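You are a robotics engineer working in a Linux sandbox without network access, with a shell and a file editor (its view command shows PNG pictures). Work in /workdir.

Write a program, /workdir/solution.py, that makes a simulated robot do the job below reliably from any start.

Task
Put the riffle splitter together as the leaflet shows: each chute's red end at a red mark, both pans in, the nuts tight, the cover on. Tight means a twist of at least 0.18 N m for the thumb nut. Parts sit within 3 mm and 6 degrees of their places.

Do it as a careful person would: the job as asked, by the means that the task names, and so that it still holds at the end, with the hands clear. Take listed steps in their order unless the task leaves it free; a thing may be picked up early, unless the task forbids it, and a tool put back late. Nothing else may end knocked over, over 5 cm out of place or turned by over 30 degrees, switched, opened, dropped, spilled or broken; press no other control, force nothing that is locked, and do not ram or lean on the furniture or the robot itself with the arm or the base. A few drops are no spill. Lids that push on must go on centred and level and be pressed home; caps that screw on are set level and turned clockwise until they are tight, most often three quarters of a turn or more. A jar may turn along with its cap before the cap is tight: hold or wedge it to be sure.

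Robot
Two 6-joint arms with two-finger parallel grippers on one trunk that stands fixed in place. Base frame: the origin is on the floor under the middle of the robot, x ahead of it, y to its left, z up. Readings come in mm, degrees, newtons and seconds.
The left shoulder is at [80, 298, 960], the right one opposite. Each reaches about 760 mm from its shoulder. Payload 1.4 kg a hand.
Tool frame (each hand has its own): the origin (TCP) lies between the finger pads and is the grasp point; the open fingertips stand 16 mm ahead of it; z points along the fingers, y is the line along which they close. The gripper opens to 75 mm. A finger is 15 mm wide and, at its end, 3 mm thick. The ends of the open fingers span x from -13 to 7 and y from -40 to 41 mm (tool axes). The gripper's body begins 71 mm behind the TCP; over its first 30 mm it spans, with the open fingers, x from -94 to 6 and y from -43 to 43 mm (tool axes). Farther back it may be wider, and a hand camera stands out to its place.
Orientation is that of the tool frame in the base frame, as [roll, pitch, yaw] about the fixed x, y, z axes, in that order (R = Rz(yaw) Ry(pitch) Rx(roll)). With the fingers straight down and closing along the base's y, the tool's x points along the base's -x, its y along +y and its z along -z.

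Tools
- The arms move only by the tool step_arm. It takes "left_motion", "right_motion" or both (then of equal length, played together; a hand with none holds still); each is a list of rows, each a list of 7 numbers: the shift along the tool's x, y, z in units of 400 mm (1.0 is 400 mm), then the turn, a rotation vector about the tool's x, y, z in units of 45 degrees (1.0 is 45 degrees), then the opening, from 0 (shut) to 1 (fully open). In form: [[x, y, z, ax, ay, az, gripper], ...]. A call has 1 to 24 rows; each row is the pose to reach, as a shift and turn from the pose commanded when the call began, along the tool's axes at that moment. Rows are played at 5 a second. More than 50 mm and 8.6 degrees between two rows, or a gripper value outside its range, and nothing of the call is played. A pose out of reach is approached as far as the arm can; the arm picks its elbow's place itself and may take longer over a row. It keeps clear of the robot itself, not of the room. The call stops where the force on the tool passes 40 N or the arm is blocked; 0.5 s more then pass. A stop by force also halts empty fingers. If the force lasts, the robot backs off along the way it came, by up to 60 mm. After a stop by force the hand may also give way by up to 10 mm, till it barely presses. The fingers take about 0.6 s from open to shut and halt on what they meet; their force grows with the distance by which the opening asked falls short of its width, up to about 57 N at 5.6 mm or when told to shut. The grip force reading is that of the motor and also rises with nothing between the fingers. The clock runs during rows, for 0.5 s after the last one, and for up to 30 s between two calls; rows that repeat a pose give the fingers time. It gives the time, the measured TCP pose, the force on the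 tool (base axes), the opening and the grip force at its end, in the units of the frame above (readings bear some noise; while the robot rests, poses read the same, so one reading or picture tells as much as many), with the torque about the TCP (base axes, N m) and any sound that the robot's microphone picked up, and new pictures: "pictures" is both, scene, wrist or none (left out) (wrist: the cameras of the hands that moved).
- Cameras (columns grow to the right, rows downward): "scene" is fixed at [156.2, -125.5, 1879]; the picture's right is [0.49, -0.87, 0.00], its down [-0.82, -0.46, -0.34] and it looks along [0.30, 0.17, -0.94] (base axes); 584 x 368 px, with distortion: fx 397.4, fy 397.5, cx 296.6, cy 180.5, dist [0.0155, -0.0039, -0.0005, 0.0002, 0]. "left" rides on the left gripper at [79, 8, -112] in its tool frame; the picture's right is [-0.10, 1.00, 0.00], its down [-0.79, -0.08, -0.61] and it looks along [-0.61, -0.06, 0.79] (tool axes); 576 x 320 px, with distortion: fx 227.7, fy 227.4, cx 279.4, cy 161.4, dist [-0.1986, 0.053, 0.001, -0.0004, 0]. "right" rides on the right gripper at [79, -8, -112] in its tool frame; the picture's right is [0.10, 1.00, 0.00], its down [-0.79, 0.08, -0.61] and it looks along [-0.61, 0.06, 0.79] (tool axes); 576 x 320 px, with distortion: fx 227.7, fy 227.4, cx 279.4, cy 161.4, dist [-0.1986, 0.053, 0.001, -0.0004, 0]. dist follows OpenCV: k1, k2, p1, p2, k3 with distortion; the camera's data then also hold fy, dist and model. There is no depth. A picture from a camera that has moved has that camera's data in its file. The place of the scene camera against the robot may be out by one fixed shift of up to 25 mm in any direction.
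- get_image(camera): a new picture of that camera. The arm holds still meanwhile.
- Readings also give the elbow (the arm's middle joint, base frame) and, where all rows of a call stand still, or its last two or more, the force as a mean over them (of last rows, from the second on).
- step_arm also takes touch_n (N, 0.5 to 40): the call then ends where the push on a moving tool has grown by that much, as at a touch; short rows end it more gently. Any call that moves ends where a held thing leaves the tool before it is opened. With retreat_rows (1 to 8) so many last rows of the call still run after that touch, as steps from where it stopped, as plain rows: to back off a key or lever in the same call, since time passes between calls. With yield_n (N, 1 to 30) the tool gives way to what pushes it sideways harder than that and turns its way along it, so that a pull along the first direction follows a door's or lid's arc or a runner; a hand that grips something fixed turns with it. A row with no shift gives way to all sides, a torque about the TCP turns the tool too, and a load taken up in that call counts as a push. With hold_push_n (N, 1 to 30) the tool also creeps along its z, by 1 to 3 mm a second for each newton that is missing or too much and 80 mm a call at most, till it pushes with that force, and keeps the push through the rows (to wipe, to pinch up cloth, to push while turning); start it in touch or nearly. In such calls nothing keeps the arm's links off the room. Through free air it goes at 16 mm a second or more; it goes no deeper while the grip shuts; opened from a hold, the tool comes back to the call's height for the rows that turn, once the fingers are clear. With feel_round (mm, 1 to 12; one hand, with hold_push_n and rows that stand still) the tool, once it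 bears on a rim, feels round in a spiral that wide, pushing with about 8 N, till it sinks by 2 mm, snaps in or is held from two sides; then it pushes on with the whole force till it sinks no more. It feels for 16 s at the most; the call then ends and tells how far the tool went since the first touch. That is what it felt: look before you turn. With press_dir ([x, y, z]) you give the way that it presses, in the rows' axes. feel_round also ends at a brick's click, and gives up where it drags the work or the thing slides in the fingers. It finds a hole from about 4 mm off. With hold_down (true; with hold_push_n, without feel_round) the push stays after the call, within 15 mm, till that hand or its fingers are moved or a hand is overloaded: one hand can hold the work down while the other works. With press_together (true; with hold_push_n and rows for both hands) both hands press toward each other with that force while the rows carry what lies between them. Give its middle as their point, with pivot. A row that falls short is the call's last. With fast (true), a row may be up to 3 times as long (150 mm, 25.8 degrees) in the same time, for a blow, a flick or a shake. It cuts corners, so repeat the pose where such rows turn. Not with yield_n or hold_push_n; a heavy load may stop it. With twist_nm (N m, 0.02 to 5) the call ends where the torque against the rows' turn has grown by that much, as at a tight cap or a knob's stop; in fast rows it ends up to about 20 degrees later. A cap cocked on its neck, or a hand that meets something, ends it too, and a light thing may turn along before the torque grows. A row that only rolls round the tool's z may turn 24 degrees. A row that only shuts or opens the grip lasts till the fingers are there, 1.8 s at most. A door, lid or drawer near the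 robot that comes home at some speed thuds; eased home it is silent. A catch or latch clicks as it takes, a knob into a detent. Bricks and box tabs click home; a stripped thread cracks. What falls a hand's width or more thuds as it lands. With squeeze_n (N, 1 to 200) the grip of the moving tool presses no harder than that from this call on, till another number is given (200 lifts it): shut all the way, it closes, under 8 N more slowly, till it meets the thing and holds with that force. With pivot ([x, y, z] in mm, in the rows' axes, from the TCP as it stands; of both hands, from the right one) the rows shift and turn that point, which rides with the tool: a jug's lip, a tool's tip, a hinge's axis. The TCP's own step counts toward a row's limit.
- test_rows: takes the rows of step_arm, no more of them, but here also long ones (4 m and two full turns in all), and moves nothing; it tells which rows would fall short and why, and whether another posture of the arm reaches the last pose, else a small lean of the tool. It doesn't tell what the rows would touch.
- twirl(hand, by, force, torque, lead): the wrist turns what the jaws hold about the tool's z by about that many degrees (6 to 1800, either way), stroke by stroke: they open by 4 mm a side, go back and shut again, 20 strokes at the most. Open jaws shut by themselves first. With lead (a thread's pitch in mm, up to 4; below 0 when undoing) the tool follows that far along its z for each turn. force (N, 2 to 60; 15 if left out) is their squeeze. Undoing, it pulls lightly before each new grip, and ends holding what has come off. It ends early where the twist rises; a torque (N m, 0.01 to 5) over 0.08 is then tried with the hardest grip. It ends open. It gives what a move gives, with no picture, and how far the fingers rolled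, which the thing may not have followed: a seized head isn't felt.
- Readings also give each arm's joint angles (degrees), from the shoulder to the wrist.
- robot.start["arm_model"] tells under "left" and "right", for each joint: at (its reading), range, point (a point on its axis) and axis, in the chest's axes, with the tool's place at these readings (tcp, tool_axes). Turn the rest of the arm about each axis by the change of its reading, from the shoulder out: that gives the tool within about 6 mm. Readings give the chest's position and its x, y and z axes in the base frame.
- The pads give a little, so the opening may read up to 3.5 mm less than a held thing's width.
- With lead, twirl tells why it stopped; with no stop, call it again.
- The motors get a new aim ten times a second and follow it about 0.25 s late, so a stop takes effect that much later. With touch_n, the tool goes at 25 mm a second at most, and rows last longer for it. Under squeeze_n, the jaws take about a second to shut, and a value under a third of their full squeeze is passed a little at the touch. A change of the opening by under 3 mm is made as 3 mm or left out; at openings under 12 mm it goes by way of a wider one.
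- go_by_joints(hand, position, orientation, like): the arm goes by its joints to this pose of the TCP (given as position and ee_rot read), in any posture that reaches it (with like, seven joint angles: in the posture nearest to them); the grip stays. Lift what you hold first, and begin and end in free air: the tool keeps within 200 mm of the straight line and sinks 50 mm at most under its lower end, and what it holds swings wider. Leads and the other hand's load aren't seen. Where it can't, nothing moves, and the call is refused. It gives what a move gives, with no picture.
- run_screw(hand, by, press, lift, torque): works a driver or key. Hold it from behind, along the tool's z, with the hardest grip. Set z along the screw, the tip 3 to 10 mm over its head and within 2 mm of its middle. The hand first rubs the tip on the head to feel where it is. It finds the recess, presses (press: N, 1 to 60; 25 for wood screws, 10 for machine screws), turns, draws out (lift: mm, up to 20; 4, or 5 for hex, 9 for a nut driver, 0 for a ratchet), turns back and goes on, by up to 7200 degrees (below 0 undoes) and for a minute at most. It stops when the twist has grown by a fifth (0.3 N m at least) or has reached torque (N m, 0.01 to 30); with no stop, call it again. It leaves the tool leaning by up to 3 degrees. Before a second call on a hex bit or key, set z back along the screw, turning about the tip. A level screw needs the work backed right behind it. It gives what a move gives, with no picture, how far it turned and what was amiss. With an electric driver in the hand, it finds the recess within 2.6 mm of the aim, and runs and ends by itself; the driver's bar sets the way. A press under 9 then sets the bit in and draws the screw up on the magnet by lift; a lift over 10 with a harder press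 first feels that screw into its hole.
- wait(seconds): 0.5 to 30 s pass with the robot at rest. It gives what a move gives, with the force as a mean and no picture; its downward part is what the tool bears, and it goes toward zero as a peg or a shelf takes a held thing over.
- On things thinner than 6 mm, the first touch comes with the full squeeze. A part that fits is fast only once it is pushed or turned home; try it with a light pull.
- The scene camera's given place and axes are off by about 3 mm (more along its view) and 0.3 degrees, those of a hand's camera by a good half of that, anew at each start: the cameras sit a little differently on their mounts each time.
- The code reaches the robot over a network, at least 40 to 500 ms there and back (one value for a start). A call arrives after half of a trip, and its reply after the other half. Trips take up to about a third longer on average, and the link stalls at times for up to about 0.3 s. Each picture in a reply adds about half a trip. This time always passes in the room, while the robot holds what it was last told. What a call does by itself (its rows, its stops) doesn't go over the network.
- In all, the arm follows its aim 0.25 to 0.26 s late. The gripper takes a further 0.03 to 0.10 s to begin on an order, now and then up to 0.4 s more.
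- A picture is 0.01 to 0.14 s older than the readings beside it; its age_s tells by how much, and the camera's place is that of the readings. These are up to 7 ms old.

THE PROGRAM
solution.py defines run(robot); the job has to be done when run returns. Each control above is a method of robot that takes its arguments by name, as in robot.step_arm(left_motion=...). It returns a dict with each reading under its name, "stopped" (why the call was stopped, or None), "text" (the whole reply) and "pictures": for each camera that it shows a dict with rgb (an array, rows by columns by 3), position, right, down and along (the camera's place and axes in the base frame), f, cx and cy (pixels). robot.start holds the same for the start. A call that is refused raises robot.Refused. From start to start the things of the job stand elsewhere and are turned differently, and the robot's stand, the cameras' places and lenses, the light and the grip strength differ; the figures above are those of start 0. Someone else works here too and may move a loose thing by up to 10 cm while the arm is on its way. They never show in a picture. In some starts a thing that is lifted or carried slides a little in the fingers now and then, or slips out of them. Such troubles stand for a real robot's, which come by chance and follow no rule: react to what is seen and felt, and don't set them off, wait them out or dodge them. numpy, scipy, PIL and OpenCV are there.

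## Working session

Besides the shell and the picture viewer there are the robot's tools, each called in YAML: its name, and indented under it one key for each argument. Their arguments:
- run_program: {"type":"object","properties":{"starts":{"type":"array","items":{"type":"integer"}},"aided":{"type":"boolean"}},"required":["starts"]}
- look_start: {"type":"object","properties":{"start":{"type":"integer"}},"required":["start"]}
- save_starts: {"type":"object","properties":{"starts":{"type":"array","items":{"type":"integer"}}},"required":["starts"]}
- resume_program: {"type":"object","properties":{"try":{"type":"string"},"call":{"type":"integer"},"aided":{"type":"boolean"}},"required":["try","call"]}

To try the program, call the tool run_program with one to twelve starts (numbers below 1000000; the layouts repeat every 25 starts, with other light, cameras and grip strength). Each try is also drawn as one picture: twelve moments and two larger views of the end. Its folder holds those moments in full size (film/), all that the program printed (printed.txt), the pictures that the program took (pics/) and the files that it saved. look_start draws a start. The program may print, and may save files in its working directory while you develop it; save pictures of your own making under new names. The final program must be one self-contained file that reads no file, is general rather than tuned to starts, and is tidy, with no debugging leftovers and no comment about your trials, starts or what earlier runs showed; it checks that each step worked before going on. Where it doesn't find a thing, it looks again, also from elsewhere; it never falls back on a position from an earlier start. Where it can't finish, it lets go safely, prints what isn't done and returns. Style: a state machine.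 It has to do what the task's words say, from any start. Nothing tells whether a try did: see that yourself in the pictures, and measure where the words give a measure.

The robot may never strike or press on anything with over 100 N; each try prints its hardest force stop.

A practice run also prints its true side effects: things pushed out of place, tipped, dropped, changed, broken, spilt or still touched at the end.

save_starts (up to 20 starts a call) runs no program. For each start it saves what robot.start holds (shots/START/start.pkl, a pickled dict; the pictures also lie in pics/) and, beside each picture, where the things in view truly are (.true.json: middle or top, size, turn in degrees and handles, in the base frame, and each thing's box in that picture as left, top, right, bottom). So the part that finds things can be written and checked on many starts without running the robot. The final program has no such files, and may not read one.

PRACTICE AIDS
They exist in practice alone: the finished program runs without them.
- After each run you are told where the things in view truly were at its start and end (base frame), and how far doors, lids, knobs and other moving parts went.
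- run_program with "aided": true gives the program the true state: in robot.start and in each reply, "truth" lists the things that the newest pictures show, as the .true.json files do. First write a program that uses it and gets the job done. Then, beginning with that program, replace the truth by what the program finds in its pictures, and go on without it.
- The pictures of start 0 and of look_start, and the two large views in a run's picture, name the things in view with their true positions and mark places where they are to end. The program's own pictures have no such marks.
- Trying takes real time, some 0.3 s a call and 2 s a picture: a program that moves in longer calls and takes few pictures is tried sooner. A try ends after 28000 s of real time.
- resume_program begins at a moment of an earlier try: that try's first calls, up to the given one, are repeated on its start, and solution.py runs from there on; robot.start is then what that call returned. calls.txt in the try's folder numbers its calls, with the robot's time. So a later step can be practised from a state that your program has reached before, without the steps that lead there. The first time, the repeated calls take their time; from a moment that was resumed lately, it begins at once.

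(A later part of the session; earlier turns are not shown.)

```bash
cd /workdir; cat src/l_nuts.py src/m_job.py src/j_eyes.py
```

```text
# ---------------------------------------------------------------- tightening a nut

NUT_OPENING = 38.0
LIGHT, FIRM, HARDEST, UNLIMITED = 18, 45, 60, 200       # squeezes in N; a light grip slips on a nut that is down
TIGHT = 0.3                                             # N m beyond the joints' friction; the task asks for 0.18


class Wrench:
    """Turns a nut down clockwise, stroke by stroke, and proves it tight."""

    def __init__(self, eyes, nut):
        self.eyes, self.nut, self.stud = eyes, nut, shift(y=np.sign(nut.pose[1, 3]) * STUD_Y)
        self.arm, self.lean, self.yaws = max((self.stroke(arm, lean) for arm in eyes.arms for lean in (10, 18, 25, 32, 40, 47)),
                                             key=lambda way: min(len(way[2]), 11) - way[1] / 100)
        if len(self.yaws) < 4:
            raise Trouble('there is no room to turn the nut')
        self.guide = Guide(self.arm, self.arm, SAME, eyes.frame, (1.5, 1.5, 1.5, 2, 2, 3))
        note('strokes', self.arm.side, self.lean, self.yaws[0], self.yaws[-1])  # DEV

    def hand(self, z, yaw, lean=None):
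        return self.stud @ shift(z=z) @ round_hold(5, yaw, lean or self.lean)

    def stroke(self, arm, lean):
        """The longest run of turns that this arm can make round the nut at this lean."""
        obstacles, best, run = self.eyes.belief.walls + [(part.shape, part.where()) for part in self.eyes.belief.parts
                                                         if part is not self.nut], [], []
        for yaw in range(130, -131, -10):
            pose = self.eyes.frame.where() @ self.hand(NUT_SEAT - 0.6, yaw, lean)
            free = (arm.room(pose) > 5 and arm.room(shift(z=HOVER) @ pose) > 3
                    and clearance(hand_pieces(arm.sign, pose, NUT_OPENING), obstacles, 4) > 3)
            run = run + [yaw] if free else []
            best = max(best, run, key=len)
        return arm, lean, best

    def height(self):
        """Looks how far down the nut is."""
        self.eyes.belief.loosen(self.nut.index, spread(.1, .1, .8, .1, .1, 0))
        self.eyes.look(self.arm)
        if self.nut.match < 0.2:
            raise Trouble('the nut is not on its stud')
        return self.nut.pose[2, 3]

    def twist(self, z, yaws, squeeze, look=False):
        """One stroke and the way back; gives the twist felt at its end. With no squeeze the fingers stay open."""
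        arm = self.arm
        self.guide.settle(self.hand(z, yaws[0]), (2.2, 2.2, 2.2, 3, 3, 6), 3)
        if squeeze:
            arm.fingers(0, squeeze_n=squeeze)
            if not 21 < arm.width < 28:
                raise Trouble('the fingers missed the nut')
        self.guide.trace([self.hand(z - 1.5, yaw) for yaw in yaws[1:]], free=False)
        moment = arm.reply[arm.side + '_moment'][2]
        note('  twist', squeeze, round(z, 1), moment, arm.width, self.guide.miss(self.hand(z, yaws[-1])).round(1))  # DEV
        if squeeze:
            arm.fingers(NUT_OPENING, squeeze_n=UNLIMITED)
        self.guide.trace([self.hand(z, yaw) for yaw in yaws[-2::-1]], look=look)
        return moment

    def tighten(self):
        arm, z, middle = self.arm, self.nut.pose[2, 3], self.yaws[len(self.yaws) // 2]
        self.eyes.use(arm)
        arm.travel(self.guide.tool(self.hand(z + 25, self.yaws[0])), NUT_OPENING, look=True)
        z, moments, squeeze = self.height(), [], FIRM
        self.guide.settle(self.hand(z + 12, self.yaws[0]), (4, 4, 4, 4, 4, 8), 2)
        for count in range(int(12 * 360 / (self.yaws[0] - self.yaws[-1]))):
            look = count % 3 == 2 or z < NUT_SEAT + 1
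            moments.append(self.twist(z, self.yaws, LIGHT, look))
            z = self.height() if look else z - (self.yaws[0] - self.yaws[-1]) / 360
            if z < NUT_SEAT + 0.3 or z < NUT_SEAT + 1.5 and moments[-1] > np.median(moments) + 0.07:
                self.guide.trace([self.hand(z, yaw) for yaw in self.yaws if yaw > middle])
                short = np.linspace(middle + 10, middle - 10, 6)
                idle = self.twist(z, short, 0)
                gained = self.twist(z, short, squeeze) - idle
                if gained > TIGHT:
                    arm.rise(HOVER, look=True)
                    return
                squeeze = HARDEST if gained > 0.15 else squeeze
                self.guide.trace([self.hand(z, yaw) for yaw in self.yaws[::-1] if yaw > middle])
        raise Trouble('the nut does not get tight')


# ---------------------------------------------------------------- the job as a state machine

State = Enum('State', 'SURVEY SEARCH CHOOSE TAKE SET_DOWN FIT PUSH CHECK TIGHTEN INSPECT RECOVER FINISH')
MOST_TROUBLES = 30


class Job(Hands):
    """Each state is a method that does one step and returns the next state."""

    def __init__(self, robot):
        super().__init__(robot)
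        self.steps, self.move, self.lost = leaflet_steps(True), None, None
        self.tight, self.failures, self.troubles = set(), Counter(), []

    def run(self):
        state = State.SURVEY
        while state:
            note('==', state.name)  # DEV
            dump_job(self, state)  # DEV
            try:
                state = getattr(self, 'do_' + state.name.lower())()
            except (Trouble, self.robot.Refused) as trouble:
                note('TROUBLE', trouble)  # DEV
                self.troubles.append(str(trouble))
                state = State.RECOVER if len(self.troubles) < MOST_TROUBLES else State.FINISH

    # -- the state of the work

    def occupant(self, seat):
        return next((part for part in self.belief.parts if part.seat is seat), None)

    def open_seats(self):
        """The empty seats of the first step that is not complete."""
        return next(filter(None, ([seat for seat in step if not self.occupant(seat)] for step in self.steps)), [])

    def slack_nuts(self):
        return [nut for nut in self.parts('nut') if nut.seat and nut not in self.tight]

    def offset(self, part):
        """How far a part lies from its seat, along the frame's axes."""
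        return min((gap(pose, part.pose) for pose in part.seat.poses), key=lambda way: abs(way[5]))

    def seated(self, part):
        offset = np.abs(self.offset(part))
        note('  seat', part.seat.name, self.offset(part).round(1), part.shown, part.match)  # DEV
        if part.kind == 'nut':
            return part.match > 0.25 and offset[:2].max() < 3 and part.pose[2, 3] < NUT_LOOSE + 3
        return part.match > 0.25 and np.all(offset < (3, 3, 2.5, 4, 5, 4))

    def planner(self):
        return Planner(self.arms, self.frame, self.bench, self.failures)

    # -- the states

    def do_survey(self):
        self.survey()
        self.steps = leaflet_steps(self.label_votes > 0)
        return State.SEARCH if self.missing() else State.CHOOSE

    def do_search(self):
        """Looks for missing parts: where one was lost, and then all over the bench."""
        self.wary(True)
        if self.lost:
            (arm, place), self.lost = self.lost, None
            self.use(arm)
            for yaw, lean in ((0, 8), (-40, 16), (40, 16)):
                if self.missing():
                    self.review(arm, self.look_at(arm, place * (1, 1, 0), yaw, lean, 130), toppled=True)
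        for arm in sorted(self.arms, key=lambda arm: (arm.sign > 0) != bool({'chute', 'pan'} & set(self.missing()))):
            self.sweep(arm, SIDE_VIEWS[::-1], toppled=True)
        self.wary(False)
        note('missing', self.missing())  # DEV
        return State.CHOOSE

    def do_choose(self):
        seats, self.move = self.open_seats(), None
        if self.slack_nuts() and not any(arm.load() for arm in self.arms):
            return State.TIGHTEN
        if not seats:
            return State.INSPECT
        spare = self.steps[1] if seats[0] in self.steps[0] else []
        self.move = move = self.planner().next_move(seats, spare)
        if not move:
            self.troubles.append('no way to fill the seat of the %s' % seats[0].name)
            self.failures['plans'] += 1
            return State.SEARCH if self.failures['plans'] < 3 else State.FINISH
        note('MOVE', move.part.kind, move.part.where()[:3, 3].round(), move.arm.side, 'to', move.seat.name if move.seat else move.goal[:2, 3].round(), 'cost', round(move.cost, 1), 'lean', round(np.degrees(np.arcsin(-move.grip.pose[2, 0]))), 'along', move.along)  # DEV
        return State.TAKE if not move.arm.load() else State.FIT if move.seat else State.SET_DOWN

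    def do_take(self):
        self.take(self.move.part, self.move.arm, self.move.grip)
        return State.FIT if self.move.seat else State.SET_DOWN

    def do_set_down(self):
        self.set_down(self.move)
        return State.CHOOSE

    def do_fit(self):
        move = self.move
        getattr(self, 'fit_' + move.part.kind)(move)
        move.part.seat = move.seat
        return State.CHECK

    def do_check(self):
        """Looks whether the part has come to rest in its seat; a pan that is only short of it is pushed."""
        move = self.move
        self.look(next(arm for arm in self.arms if arm.picture) if any(arm.picture for arm in self.arms) else move.arm)
        if self.seated(move.part):
            return State.CHOOSE
        offset = self.offset(move.part)
        self.failures[move.part] += not move.along
        if move.part.kind == 'pan' and move.part.match > 0.25 and abs(offset[1]) > 2 and self.failures['push', move.part] < 3:
            return State.PUSH
        move.part.seat = None
        raise Trouble('the %s is not in its seat' % move.seat.name)

    def do_push(self):
        pan, goal = self.move.part, self.move.goal
        self.failures['push', pan] += 1
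        end = int(np.sign(pan.pose[1, 3]))
        push = self.planner().pushes(pan, goal, end, abs(pan.pose[1, 3]))
        if not push:
            pan.seat = None
            raise Trouble('there is no room to push the pan')
        note('push', push.arm.side, push.cost, push.place[:3, 3])  # DEV
        self.push_pan(pan, goal, end, push)
        return State.CHECK

    def do_tighten(self):
        nut = self.slack_nuts()[0]
        Wrench(self, nut).tighten()
        self.tight.add(nut)
        return State.CHOOSE

    def do_inspect(self):
        return State.FINISH

    def do_recover(self):
        """Gets the hands clear after a trouble, and notes what has been dropped and what has failed."""
        move, self.move = self.move, None
        if move:
            self.failures[move.part] += 1
            self.failures[move.part, move.arm, id(move.grip)] += 2
            self.failures[move.seat and move.seat.name] += 1
        for arm in self.arms:
            load = arm.load()
            if load and not arm.gripping():
                self.lost = arm, load.where()[:3, 3]
                self.belief.parts.remove(load)
            if not arm.load() and arm.opening < 1 < arm.width:
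                arm.fingers(arm.width + RELEASE, squeeze_n=UNLIMITED)
            if not arm.parked and clearance(arm.pieces(arm.where(), arm.width), arm.obstacles(), 12) < 12:
                arm.rise(HOVER)
        if not all(arm.fixed for arm in self.arms) or not self.belief.walls:
            return State.SURVEY
        return State.SEARCH if self.missing() and not any(arm.load() for arm in self.arms) else State.CHOOSE

    def do_finish(self):
        """Puts down what is held, takes the hands clear and tells what is not done."""
        for arm in self.arms:
            with suppress(Trouble, self.robot.Refused):
                move = arm.load() and self.planner().staged(arm.load(), None)
                if move:
                    self.set_down(move)
            with suppress(Trouble, self.robot.Refused):
                arm.park()
        undone = ['the %s is not in place' % seat.name for step in self.steps for seat in step if not self.occupant(seat)]
        undone += ['the %s is not tight' % nut.seat.name for nut in self.slack_nuts()]
        print('Not done: %s. Last trouble: %s.' % ('; '.join(undone), self.troubles[-1]) if undone else 'The splitter is assembled.')


def run(robot):
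    Job(robot).run()


# ---------------------------------------------------------------- looking about

SAME = np.eye(4)
RESTING = spread(.5, .5, .05, .05, .05, .5)
FRAME_VIEWS = (((-126, 90, 175), -15, 8), ((-82, 114, 150), -45, 16), ((-118, -10, 130), 0, 16))     # aim, yaw, lean
SIDE_VIEWS = (((-130, 240), 0, 0), ((170, 330), 0, 24), ((-60, 390), 15, 0), ((30, 420), 30, 8), ((90, 220), -30, 16),
              ((-130, 400), 0, 0), ((-120, 60), -30, 0), ((200, 430), 15, 32), ((100, 60), -30, 24))


def slab(height):
    s = Shape(5000)
    s.box((0, 1200), (-1000, 1000), (-1, height), NOTHING, False)
    return s, SAME


class Eyes:
    """Keeps the belief in step with what the cameras show."""

    def __init__(self, robot):
        self.robot, self.belief, self.bench = robot, Belief(BENCH_HEIGHT), Bench()
        self.arms = [Arm(robot, self.belief, side) for side in ('left', 'right')]
        self.frame, self.label_votes = None, 0.0

    def parts(self, kind):
        return [part for part in self.belief.parts if part.kind == kind]

    def missing(self):
        return [kind for kind, count in COUNTS.items() if len(self.parts(kind)) < count]

    def use(self, arm):
        """Clears the way for this arm."""
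        for other in self.arms:
            if other is not arm:
                other.park()

    def wary(self, unknown):
        """While things are unknown the hands keep well above the bench."""
        self.belief.unknown = [slab(60)] * unknown

    def chart(self, arm, view):
        self.bench.add(Overview(view, arm.camera()[0]))
        self.belief.walls = [self.bench.walls(), self.bench.leaflet(self.frame.pose)]

    def look(self, arm):
        view = arm.view()
        found = self.belief.observe(view, arm, self.belief.parts)
        snap(self.belief, view, arm, found, sys._getframe(1).f_code.co_name)  # DEV
        return view

    def look_at(self, arm, point, yaw, lean, distance):
        arm.travel(arm.viewpoint(point, yaw, lean, distance), 0, look=True)
        return self.look(arm)

    def review(self, arm, view, toppled=False):
        """Looks for the missing parts in a picture, and anew for those that it does not bear out."""
        camera, doubtful = arm.camera()[0], {}
        for part in [part for part in self.belief.parts if part.holder is None and part.kind in COUNTS]:
            shares = np.minimum(list(backing(part, view, camera).values()), 1)
            near = np.linalg.norm(part.pose[:3, 3] - camera[:3, 3]) < 400
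            if len(shares) and (near or shares.max() < 0.5) and (shares.min() < 1 or part.match < 0.3 < part.shown / 60):
                doubtful[part] = shares.mean()
        self.belief.parts = [part for part in self.belief.parts if part not in doubtful]
        overview = Overview(view, camera) if self.missing() else None
        for rests in ({kind: [rest] for kind, rest in UPRIGHT.items()}, TOPPLED)[:1 + toppled]:
            for kind in self.missing():
                for part in detect(self.belief, self.bench, view, arm, overview, kind, rests[kind]):
                    note('found', kind, part.pose[:3, 3].round(), round(yaw_of(part.pose)), round(tilt_of(part.pose)))  # DEV
                    self.belief.loosen(part.index, RESTING)
        for part, share in doubtful.items():
            note('doubt', part.kind, part.pose[:2, 3], part.shown, part.match, share)  # DEV
            twin = next((new for new in self.parts(part.kind) if np.abs(gap(part.pose, new.where())).max() < 5), None)
            others = [(other.shape, other.where()) for other in self.belief.parts]
            if twin:
                self.belief.parts[self.belief.parts.index(twin)] = part
                part.pose, part.index, part.match = twin.pose, twin.index, twin.match
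            elif share > 0.55 and part.kind in self.missing() and clearance([(part.shape, shift(z=3) @ part.pose)], others, 0) > -3:
                self.belief.parts.append(part)
            else:  # DEV
                note('GONE')  # DEV

    def spot_frame(self):
        """Finds the frame's blue plate roughly, from above or else from a hand."""
        for camera in ('scene', 'scene', 'left', 'right'):
            picture = self.robot.get_image(camera=camera)['pictures'][camera]
            arm = next((arm for arm in self.arms if arm.side == camera), None)
            view = View(picture, arm.mount(), arm.width) if arm else View(picture)
            patch = largest_patch(Overview(view, shift(z=-self.belief.height - PLATE_TOP) @ camera_pose(picture)).materials == BLUE, 7)
            if patch and np.all(np.abs(patch[1] - (100, 150)) < (30, 45)):
                return self.belief.add('frame', patch[0], spread(20, 20, .05, .05, .05, 3))
            self.use(None)
        raise Trouble('the frame is not to be seen')

    def fix_frame(self, arm):
        """Looks at the frame from three sides, which also tells the arm's hidden errors."""
        self.use(arm)
        for aim, yaw, lean in FRAME_VIEWS:
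            arm.travel(arm.viewpoint(self.frame.pose[:3, 3] + np.multiply(aim, (1, arm.sign, 1)), yaw * arm.sign, lean, 40), 0, look=True)
            view, saved = arm.view(), self.belief.save()
            self.belief.align(view, arm, self.frame)
            found = self.belief.observe(view, arm, self.belief.parts, 8)
            snap(self.belief, view, arm, found, 'fix')  # DEV
            if self.frame.match < 0.5:
                self.belief.restore(saved)
                continue
            if arm is self.arms[1]:
                self.chart(arm, view)
            label = view.project(apply(inv(arm.camera()[0]) @ self.frame.pose, corners_of((-80, -72, -64), (104, 112, 120), (PLATE_TOP,))))
            self.label_votes += np.float32([0, -1, 1, 0, 0, 0])[view.material_at(label[None])].sum()
            arm.fixed = True
        if not arm.fixed:
            raise Trouble('the %s camera does not make out the frame' % arm.side)

    def sweep(self, arm, views, least=0, toppled=False):
        """Looks over an arm's side of the bench, at least from so many places, until nothing is missing."""
        for count, (aim, yaw, lean) in enumerate(views):
            if count >= least and not self.missing():
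                break
            self.use(arm)
            view = self.look_at(arm, self.frame.pose[:3, 3] + (aim[0], aim[1] * arm.sign, 0), yaw * arm.sign, lean, 150)
            if least:
                self.chart(arm, view)
            self.review(arm, view, toppled)

    def survey(self):
        self.wary(True)
        for arm in self.arms:
            if not arm.fixed and arm.width > 70:
                self.belief.observe(arm.view(), arm, [Fingers(arm, arm.width)])
        self.frame = self.frame or self.spot_frame()
        for arm in self.arms:
            self.fix_frame(arm)
        for arm in self.arms[::-1]:
            self.sweep(arm, SIDE_VIEWS[:3], 3)
        self.wary(False)
```

```bash
cd /workdir; cat src/f_belief.py src/c_parts.py src/g_grips.py
```

```text
# ---------------------------------------------------------------- what is known, and how well
# One Kalman filter holds the bench's height, each arm's hidden errors and the pose of each part.
# Its coordinates are those of the base frame, but with z = 0 on the bench top.

BENCH_HEIGHT = 740.0                  # first guess
OFFSETS, DRIFT, MOUNT = slice(0, 6), slice(6, 12), slice(12, 18)
DRIFT_SIGMA = np.array([.2, .25, .3, .3, .3, .3])
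BACKLASH = np.array([.15, .05, .05, .05, .11, .11])


class Limb:
    """The hidden errors of one arm and its camera."""

    def __init__(self, belief, sign, mount):
        self.belief, self.sign, self.given_mount = belief, sign, mount
        self.errors = np.zeros(18)
        self.index = belief.grow(spread(*[2.5] * 6, *DRIFT_SIGMA, 1.3, 1.3, 2.8, .2, .2, .2))
        self.q, self.slack = np.zeros(6), np.zeros(6)
        belief.limbs.append(self)

    def read(self, q, heading):
        """Takes in new joint readings, reached in the directions of heading."""
        keep = np.exp(-np.linalg.norm(q - self.q) / 30)
        self.slack = np.clip(self.slack - heading * np.abs(q - self.q), -BACKLASH, BACKLASH)
        self.q = q
        self.errors[DRIFT] *= keep
        self.belief.loosen(self.index[DRIFT], spread(*DRIFT_SIGMA) * (1 - keep ** 2), keep)

    def hidden(self):
        """True joint angles less their readings."""
        return self.errors[OFFSETS] + self.errors[DRIFT] + self.slack

    def mount(self):
        return self.given_mount @ shift(*self.errors[MOUNT][:3]) @ turn(self.errors[MOUNT][3:])

    def where(self, q=None):
        return shift(z=-self.belief.height) @ chain(self.sign, (self.q if q is None else q) + self.hidden())[0]

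    def joints(self, pose):
        """The readings at which the tool truly has this pose."""
        return joints_for(self.sign, shift(z=self.belief.height) @ pose) - self.hidden()

    def placed(self):
        """The tool's pose, and its twist for each entry of the state."""
        T, axes, points = chain(self.sign, self.q + self.hidden())
        rates = np.zeros((6, len(self.belief.cov)))
        rates[2, 0] = -1
        rates[:, self.index[OFFSETS]] = rates[:, self.index[DRIFT]] = twists(axes, points - self.belief.height * EZ)
        return shift(z=-self.belief.height) @ T, rates

    def camera(self):
        T, rates = self.placed()
        T = T @ self.mount()
        rates[:, self.index[MOUNT]] = body_twists(T)
        return T, rates


def image_normals(view, local, points, tangents, outs):
    """Pixels of edge points, their outward normals in the picture, and how squarely each edge is seen."""
    seen = apply(local, points)
    pixels = view.project(seen)
    along = view.project(seen + tangents @ local[:3, :3].T) - pixels
    normals = unit(along[:, ::-1] * [1, -1])
    outward = np.sum((view.project(seen + outs @ local[:3, :3].T) - pixels) * normals, 1)
    return pixels, np.where(outward[:, None] < 0, -normals, normals), np.linalg.norm(along, axis=1) * seen[:, 2] / view.lens[0, 0]


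class Part:
    """A part with its pose on its holder: the bench (None), a limb or another part."""
    masked = True

    def __init__(self, belief, kind, pose, cov, holder=None):
        self.belief, self.kind, self.shape = belief, kind, SHAPES.get(kind)
        self.holder, self.pose = holder, pose
        self.index = belief.grow(cov) if cov is not None else None
        self.match = self.shown = 0
        self.seat = None

    def where(self):
        return self.holder.where() @ self.pose if self.holder else self.pose

    def placed(self):
        T, rates = self.holder.placed() if self.holder else (np.eye(4), np.zeros((6, len(self.belief.cov))))
        T = T @ self.pose
        if self.index is not None:
            rates[:, self.index] = body_twists(T)
        return T, rates

    def put(self, holder, where, cov):
        self.holder, self.pose = holder, inv(holder.where()) @ where if holder else where
        self.belief.loosen(self.index, cov, 0)

    def edges(self, view, camera):
        """The edge points that the camera sees: their places on the part, normals in the picture and kinds."""
        local = inv(camera) @ self.where()
        eye = inv(local)[:3, 3]
        points, tangents, outs, materials, kinds = self.shape.outline(eye, np.clip(np.linalg.norm(eye) / 40, 3, 9))
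        pixels, normals, square = image_normals(view, local, points, tangents, outs)
        keep = (apply(local, points)[:, 2] > 30) & view.open_at(pixels) & (square > 0.2)
        points, pixels, normals, materials, kinds = (a[keep] for a in (points, pixels, normals, materials, kinds))
        if not len(points):
            return points, normals, kinds
        seen = apply(local, points)
        rays = np.vstack([unit(seen), view.rays(pixels + 2.2 * normals), view.rays(pixels - 1.2 * normals)])
        depth, material = (a.reshape(3, -1) for a in self.belief.cast(camera, rays, self.belief.parts))
        far, border = np.linalg.norm(seen, axis=1), kinds < 0
        kinds = np.where(border, np.where(materials == BLACK, DARK, HUE), kinds)
        plain = (material[1] != materials) & (material[2] == materials) & ((kinds == DARK) | (BLUENESS[material[1]] > 0))
        keep = (depth[0] > far - 3) & (depth[1] > far - 12) & (plain | ~border)
        flip = (kinds == HUE) & (BLUENESS[materials] < BLUENESS[material[1]])
        return points[keep], np.where(flip[:, None], -normals, normals)[keep], kinds[keep]

    def support(self, view, camera):
        """For each colour that the part brings into the picture, the share of its pixels that do show it."""
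        seen = apply(inv(camera) @ self.where(), self.shape.skin)
        pixels = view.project(seen[seen[:, 2] > 0.5 * np.linalg.norm(seen, axis=1)]).clip(0, view.size)
        if len(pixels) < len(seen) / 3:
            return {}
        pixels = np.stack(np.meshgrid(*np.linspace(pixels.min(0), pixels.max(0), 44).T), -1)
        shown, area = view.material_at(pixels).ravel(), np.prod(pixels[1, 1] - pixels[0, 0])
        rays, others = view.rays(pixels), [part for part in self.belief.parts if part is not self]
        (behind, plain), (depth, own) = (self.belief.cast(camera, rays, parts) for parts in (others, [self]))
        counts = (depth < behind) & (shown != NOTHING) & (plain != NOTHING) & (COLOUR[own] != COLOUR[plain])
        chosen = {colour: counts & (COLOUR[own] == colour) for colour in (BLUE, STEEL, RED)}
        return {colour: float(np.mean(COLOUR[shown[these]] == colour)) for colour, these in chosen.items()
                if these.sum() * area > (14 if colour == RED else 60)}


class Fingers(Part):
    """The open fingers' outline, which tells how the camera sits on the hand."""
    masked = False

    def __init__(self, limb, width):
        super().__init__(limb.belief, 'fingers', np.eye(4), None, limb)
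        lines = (((6, 2.9, 12), (6, 6.65, -9), 1), ((6, 9.2, -17), (6, 17.9, -38), 1), ((-15.2, 0, 8), (-36.6, 0, -25), -1))
        self.lines = np.array([[(point + width / 2 * EY) * flip, unit(np.subtract(b, a)) * flip, out * EY * flip]
                               for a, b, out in lines for point in np.linspace(a, b, 9) for flip in (1, np.array([1, -1, 1]))])

    def edges(self, view, camera):
        normals = image_normals(view, inv(camera) @ self.where(), *self.lines.transpose(1, 0, 2))[1]
        return self.lines[:, 0], normals, np.full(len(normals), DARK)


class Belief:
    def __init__(self, height):
        self.height, self.cov = height, spread(20)
        self.limbs, self.parts, self.walls, self.unknown = [], [], [], []

    def grow(self, cov):
        old = len(self.cov)
        self.cov = block_diag(self.cov, cov)
        return np.arange(old, len(self.cov))

    def loosen(self, index, cov, keep=1.0):
        self.cov[index] *= keep
        self.cov[:, index] *= keep
        self.cov[np.ix_(index, index)] += cov

    def add(self, kind, pose, cov):
        self.parts.append(Part(self, kind, pose, cov))
        return self.parts[-1]

    def save(self):
        return (self.height, [limb.errors.copy() for limb in self.limbs], [(part, part.pose) for part in self.parts],
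                self.cov.copy())

    def restore(self, saved, change=None):
        self.height, self.cov, self.parts = saved[0], saved[3].copy(), [part for part, _ in saved[2]]
        change = np.zeros(len(self.cov)) if change is None else change
        self.height += change[0]
        for limb, errors in zip(self.limbs, saved[1]):
            limb.errors = errors + change[limb.index]
        for part, pose in saved[2]:
            part.pose = pose @ shift(*change[part.index[:3]]) @ turn(change[part.index[3:]])

    def cast(self, camera, rays, parts):
        """Depth and material along rays of the camera, with these parts on the bench."""
        down = -rays @ camera[2, :3]
        depth = np.where(down > 0.05, camera[2, 3] / np.maximum(down, 0.05) + 2, np.inf)
        material = np.where(down > 0.05, BENCH, NOTHING)
        for shape, pose in self.walls + [(part.shape, part.where()) for part in parts]:
            local = inv(camera) @ pose
            near = np.flatnonzero(np.linalg.norm(np.cross(rays, apply(local, shape.middle)), axis=1) < shape.radius)
            if len(near):
                d, m = shape.cast(inv(local)[:3, 3], rays[near] @ local[:3, :3])
                front = d < depth[near]
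                depth[near[front]], material[near[front]] = d[front], m[front]
        return depth, material

    @staticmethod
    def rows(view, camera, part, points, normals):
        """Where points of a part fall in the picture, and how their shifts along normals depend on the state."""
        pose, rates = part.placed()
        world = apply(pose, points)
        seen = apply(inv(camera[0]), world)
        pull = np.einsum('ni,nij->nj', normals, view.slopes(seen)) @ camera[0][:3, :3].T
        return view.project(seen), np.c_[pull, np.cross(world, pull) * np.radians(1)], rates - camera[1]

    def align(self, view, limb, frame):
        """Brings the frame's blue roughly onto the blue of a picture, from farther off than its edges would be found."""
        pixels = np.stack(np.meshgrid(*[np.arange(0., size, 4) for size in view.size]), -1)
        blue = cv2.copyMakeBorder(np.float32([0, 1, -1, -1, -1, 0])[view.material_at(pixels)], *[25] * 4, cv2.BORDER_CONSTANT)
        for _ in range(2):
            camera = limb.camera()
            drawn = self.cast(camera[0], view.rays(pixels), [frame])[1].reshape(pixels.shape[:2]) == BLUE
            scores = cv2.matchTemplate(blue, drawn.astype(np.float32), cv2.TM_CCORR)
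            miss = 4.0 * (np.array(cv2.minMaxLoc(scores)[3]) - 25)
            _, rows, rates = self.rows(view, camera, frame, np.tile([-30, 0, 20], (2, 1)), np.eye(2))
            rows = rows @ rates
            gain = self.cov @ rows.T @ np.linalg.inv(rows @ self.cov @ rows.T + spread(2, 2))
            self.restore(self.save(), gain @ miss)

    def leap(self, view, limb, parts):
        """Tries a grid of the three changes of state that move the picture most; gives the best and the doubt left."""
        camera, rates, fits = limb.camera(), [], []
        for part in parts:
            points, normals, kinds = part.edges(view, camera[0])
            if len(points) >= 4:
                pixels, rows, twist = self.rows(view, camera, part, points, normals)
                rates.append(rows @ twist)
                fits.append(view.responses(pixels, normals, kinds, 22, part.masked)[1])
        if sum(map(len, rates)) < 12:
            return np.zeros(len(self.cov)), self.cov
        rates, fits = np.vstack(rates), gaussian_filter1d(np.sqrt(np.vstack(fits).clip(0, 0.4)), 1.5, axis=1)
        power, patterns = (a[..., -3:] for a in np.linalg.eigh(rates @ self.cov @ rates.T))
        ways = self.cov @ rates.T @ patterns / np.sqrt(power)
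        moves = rates @ ways
        counts = np.clip(np.percentile(np.abs(moves), 85, axis=0) * 3.6, 1, 14).astype(int)
        grid = corners_of(*[np.linspace(-4, 4, 2 * count + 1) for count in counts])
        at = (2 * grid @ moves.T + fits.shape[1] / 2).astype(int).clip(0, fits.shape[1] - 1)
        scores = fits[np.arange(len(fits)), at].sum(1) - 0.05 * np.sqrt(len(fits)) * np.sum(grid ** 2, axis=1)
        return ways @ grid[scores.argmax()], self.cov - ways * (1 - (0.9 / counts) ** 2) @ ways.T

    def observe(self, view, limb, parts, rounds=4):
        """Fits the state to the edges of these parts in one picture; each part notes how well it matched."""
        saved, prior = self.save(), self.cov.copy()
        change, rough = self.leap(view, limb, parts)
        self.restore(saved, change)
        cov = rough
        for step in range(rounds):
            found, camera = [], limb.camera()
            for part in parts:
                points, normals, kinds = part.edges(view, camera[0])
                part.shown, part.match = len(points), 0.0
                if len(points) < 4:
                    continue
                pixels, rows, rates = self.rows(view, camera, part, points, normals)
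                wide, tight = (np.sqrt(np.sum(rows @ (rates @ c @ rates.T) * rows, 1).clip(0)) for c in (rough, cov))
                sigma = np.maximum(np.minimum(wide, 14) * 0.5 ** step, 2 * tight.clip(0.5, 7))
                offset, strength = view.find_edges(pixels, normals, kinds, sigma, part.masked)
                weight = np.clip(strength / 0.25, 0, 1) ** 2 * (strength > 0.06)
                part.match = float(np.mean((strength > 0.08) & (np.abs(offset) < 1.5)))
                found.append((part, points, normals, pixels + offset[:, None] * normals, weight, sigma))
            for _ in range(3):
                info, drive, camera = np.zeros_like(prior), np.zeros(len(prior)), limb.camera()
                for part, points, normals, goals, weight, sigma in found:
                    pixels, rows, rates = self.rows(view, camera, part, points, normals)
                    miss = np.sum((goals - pixels) * normals, 1)
                    w = weight / (1 + (miss / (0.8 * sigma)) ** 2) ** 2 / (1.0 + (0.5 * sigma) ** 2)
                    info += rates.T @ (rows.T * w @ rows) @ rates
                    drive += rates.T @ (rows.T @ (w * miss))
                cov = np.linalg.solve(np.eye(len(prior)) + prior @ info, prior)
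                change = cov @ (drive + info @ change)
                self.restore(saved, change)
        self.cov = (cov + cov.T) / 2
        return found



# ---------------------------------------------------------------- the parts
# Each part has its origin in the middle of its underside, z up. The frame, the pans, the hopper and
# the cover are long in y; a chute is long in x, with its red end toward +x.

COUNTS = dict(hopper=1, cover=1, pan=2, chute=10, nut=2)
PLATE_TOP, RIM_TOP, SLOT_FLOOR, RAIL_TOP, SHELF_TOP, STUD_TOP = 7.4, 15.5, 62.0, 92.5, 113.3, 131.0
SLOT_PITCH, BAY_X, STUD_Y = 18.03, 61.2, 128.3
LABEL = (-72, 112, PLATE_TOP)
CHUTE_END, PAN_END = 26.0, 87.0                   # half lengths
NUT_SEAT, NUT_LOOSE, COVER_SEAT = 117.4, 123.3, 151.3


def frame_shape():
    s = Shape()
    s.box((-100, 100), (-142, 142), (6.6, PLATE_TOP), BLUE)
    s.box((-30, 30), (-89.2, 89.2), (SLOT_FLOOR - 1, SLOT_FLOOR), STEEL)
    for k in (1, -1):
        s.box((-29.3, 29.3), (k * 89.2, k * 94.4), (PLATE_TOP, SHELF_TOP), BLUE)
        s.box((-15.9, 15.9), (k * 94.4, k * 142.3), (SHELF_TOP - 7, SHELF_TOP), BLUE)
        s.box((k * 93, k * 97), (-93, 93), (PLATE_TOP, RIM_TOP), BLUE)
        s.box((-93, 93), (k * 89, k * 93), (PLATE_TOP, RIM_TOP), BLUE, False)
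        s.rod((0, k * STUD_Y, SHELF_TOP), (0, k * STUD_Y, STUD_TOP), 3.3, STEEL)
        s.rod((0, k * STUD_Y, 8), (0, k * STUD_Y, 107), 5, STEEL, False)
        inner, outer, low = k * 27, k * 29.1, 86.2
        s.box((inner, outer), (-89.2, 89.2), (low, RAIL_TOP), STEEL, False)
        for y in k * SLOT_PITCH * np.arange(4.5, -4, -2):
            for end in (1, -1):
                s.mark((inner, y + end * 5.8, RAIL_TOP), (outer, y + end * 5.8, RAIL_TOP), end * EY, EZ)
                s.mark((outer, y + end * 5.8, low), (outer, y + end * 5.8, RAIL_TOP), end * EY, k * EX)
            s.mark((inner, y - 4, RAIL_TOP), (inner, y + 4, RAIL_TOP), -k * EX, EZ)
            s.mark((outer, y - 4, low), (outer, y + 4, low), -EZ, k * EX)
    for y in SLOT_PITCH * np.arange(-4, 5):
        s.box((-27, 27), (y - .8, y + .8), (SLOT_FLOOR, 92), STEEL, False)
        s.rim((-24, y, 92), (24, y, 92))
    return s


def chute_shape():
    s = Shape()
    s.box((-25.9, 25.9), (-7.3, 7.3), (0, 50), STEEL, LOWER)
    s.box((18.5, 26), (-5.75, 5.75), (42.5, 50.1), RED, False)
    for k in (1, -1):
        s.rim((-24, k * 6.45, 50), (16, k * 6.45, 50))
        s.mark((19, k * 5.75, 50), (25.5, k * 5.75, 50), k * EY, EZ)
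    s.mark((18.5, -4.5, 50), (18.5, 4.5, 50), -EX, EZ)
    s.mark((25.8, -4.5, 50), (25.8, 4.5, 50), EX, EZ)
    s.rim((-25.1, -4.5, 50), (-25.1, 4.5, 50))
    return s


def pan_shape():
    s = Shape()
    s.tub((26.5, 85.8), (29.6, PAN_END), (0, 42), 1.2, LOWER)
    s.box((-26.5, 26.5), (-85.8, 85.8), (0, 1), STEEL, False)
    s.rims_round(29, 86.4, 42)
    return s


def hopper_shape():
    s = Shape()
    s.tub((26.3, 94), (46.1, 94.2), (0, 37.5), 2, LOWER)
    s.tub((46.1, 94.2), (46.1, 94.2), (37.5, 46), 2, False)
    for k in (1, -1):
        s.box((-15.5, 15.5), (k * 94, k * 142), (0, 3.8), STEEL)
    s.rims_round(45.1, 93.2, 46)
    return s


def cover_shape():
    s = Shape()
    s.box((-47, 47), (-95, 95), (9, 9.5), STEEL)
    s.rod((0, 0, 20.4), (0, 0, 33), 12.4, BLACK)
    s.rod((0, 0, 9.5), (0, 0, 20.4), 6, BLACK, False)
    s.box((-42, 42), (-90, 90), (0, 9), STEEL, False)
    return s


def nut_shape():
    s = Shape()
    s.rod((0, 0, 6), (0, 0, 16), 13, BLACK)
    s.rod((0, 0, 0), (0, 0, 6), 7, BLACK, False)
    return s


def leaflet_shape():
    """The leaflet leans back; its origin is the middle of its foot."""
    s = Shape(60)
    s.block([(x, y, z) for z, near in ((0, 0), (280, 101)) for x, y in ((near, -210), (110, -210), (110, 210), (near, 210))],
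            STEEL, False)
    return s


SHAPES = dict(frame=frame_shape(), chute=chute_shape(), pan=pan_shape(), hopper=hopper_shape(), cover=cover_shape(),
              nut=nut_shape(), leaflet=leaflet_shape())


def finger_corners(width, side):
    """Corners of a finger's hull in the tool frame."""
    steps = ((16, -3, 3), (-10, -27, 7.6), (-40, -55, 19.6), (-55, -94, 25), (-71, -94, 25))
    return np.array([(x, side * (width / 2 + y), z) for z, back, thick in steps for x in (6, back) for y in (0, thick)])


def finger_shape(side):
    s = Shape(7)
    steps = ((16, -8, 3), (-12.5, -29, 7.3), (-40, -55, 18.7), (-58, -94, 20))
    rings = [[(6.5, 0, z), (back, 0, z), (back, side * thick, z), (6.5, side * thick, z)] for z, back, thick in steps]
    for lower, upper in zip(rings, rings[1:]):
        s.block(lower + upper, BLACK, False)
    return s


def palm_shape():
    """The gripper's body and the wrist, with some room to spare."""
    s = Shape(14)
    s.box((-97, 8), (-45, 45), (-104, -53), BLACK, False)
    s.rod((-44, 0, -104), (-44, 0, -205), 38, BLACK, False)
    return s


def camera_shape(sign):
    s = Shape(12)
    s.box((69, 105), (9 * sign - 18, 9 * sign + 18), (-140, -102), BLACK, False)
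    s.rod((-10, 0, -122), (72, 0, -122), 11, BLACK, False)
    return s


FINGERS = {side: finger_shape(side) for side in (1, -1)}
CAMERAS = {sign: camera_shape(sign) for sign in (1, -1)}
PALM = palm_shape()


def hand_pieces(sign, tool, width):
    return ([(FINGERS[side], tool @ shift(y=side * width / 2)) for side in (1, -1)]
            + [(PALM, tool), (CAMERAS[sign], tool)])

# ---------------------------------------------------------------- ways to hold each part
# A grip is the tool's pose on the part, the width between the pads, the opening to come with, a cost,
# and whether it will do for fitting the part or only for moving it about the bench.

Grip = namedtuple('Grip', 'pose width opening cost fitting')
FINGERTIP = 16.0


def hold(tip, yaw, lean, roll=0.0):
    """Tool pose with the middle of the fingertips at tip; a lean points the fingers away from the camera."""
    return shift(*tip) @ rz(yaw) @ rx(roll) @ ry(-lean) @ DOWN @ shift(z=-FINGERTIP)


def both_ways(grips):
    return grips + [grip._replace(pose=rz(180) @ grip.pose) for grip in grips]


def chute_grips():
    leans = (-55, -45, -30, -15, 0, 10, 20, 30, 38, 45, 55)
    faces = [Grip(hold((x, 0, 36 + abs(lean) / 8), 0, lean), 14.5, opening, abs(lean - 10) / 30 + abs(x) / 15 + (opening < 30) / 2, True)
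             for lean in leans for x in (0, -12) for opening in (34, 26)]
    ends = [Grip(hold((0, 0, 36 + abs(lean) / 8), 90, lean), 52, 68, 1 + abs(lean) / 30, False) for lean in leans]
    return both_ways(faces + ends)


def pan_grips():
    leans = (0, 8, 15, 22, 30, 38, 45, 52)
    ends = [Grip(hold((x, y, 24), 0, lean), 2, 22, lean / 60 + abs(x) / 30, True)
            for lean in leans for x in (-12, 0, 12, 20) for y in (86.2, -86.2)]
    sides = [Grip(hold((x, y, 24), 90, lean, np.sign(x) * 3.4), 2, 22, 0.5 + lean / 60 + abs(y) / 100, False)
             for lean in leans for x in (27.7, -27.7) for y in (-60, -30, 0, 30, 60)]
    return both_ways(ends + sides)


def hopper_grips():
    return both_ways([Grip(hold((x, y, 24), 0, lean), 2, 22, abs(lean - 10) / 40 + abs(x) / 30, True)
                      for lean in (0, 10, 18, 26, 34) for x in (0, -12) for y in (93.1, -93.1)])


def round_hold(low, yaw, lean):
    """Tool pose on an upright knob, with the fingertips down to the height low."""
    return rz(yaw) @ hold((lean / 10, 0, low + lean / 8), 0, lean)


def round_grips(low, width):
    return [Grip(round_hold(low, yaw, lean), width, width + 18, abs(lean - 10) / 40, True)
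            for lean in (0, 10, 20, 28, 35, 41, 46, 50) for yaw in range(0, 360, 15)]


def nut_grips():
    """Besides the plain ones, grips that fetch a nut from the end of the reach or from beside something."""
    return round_grips(4, 26) + [Grip(hold((1, 0, 3.5 + lean / 8 + abs(roll) / 4), yaw, lean, roll), 26, 38, 2 + abs(roll) / 8, False)
                                 for lean in (36, 42, 46, 48, 50) for yaw in range(-30, 31, 5) for roll in (-20, -10, 0, 10, 20)]


GRIPS = dict(chute=chute_grips(), pan=pan_grips(), hopper=hopper_grips(), nut=nut_grips(), cover=round_grips(18, 25))
```

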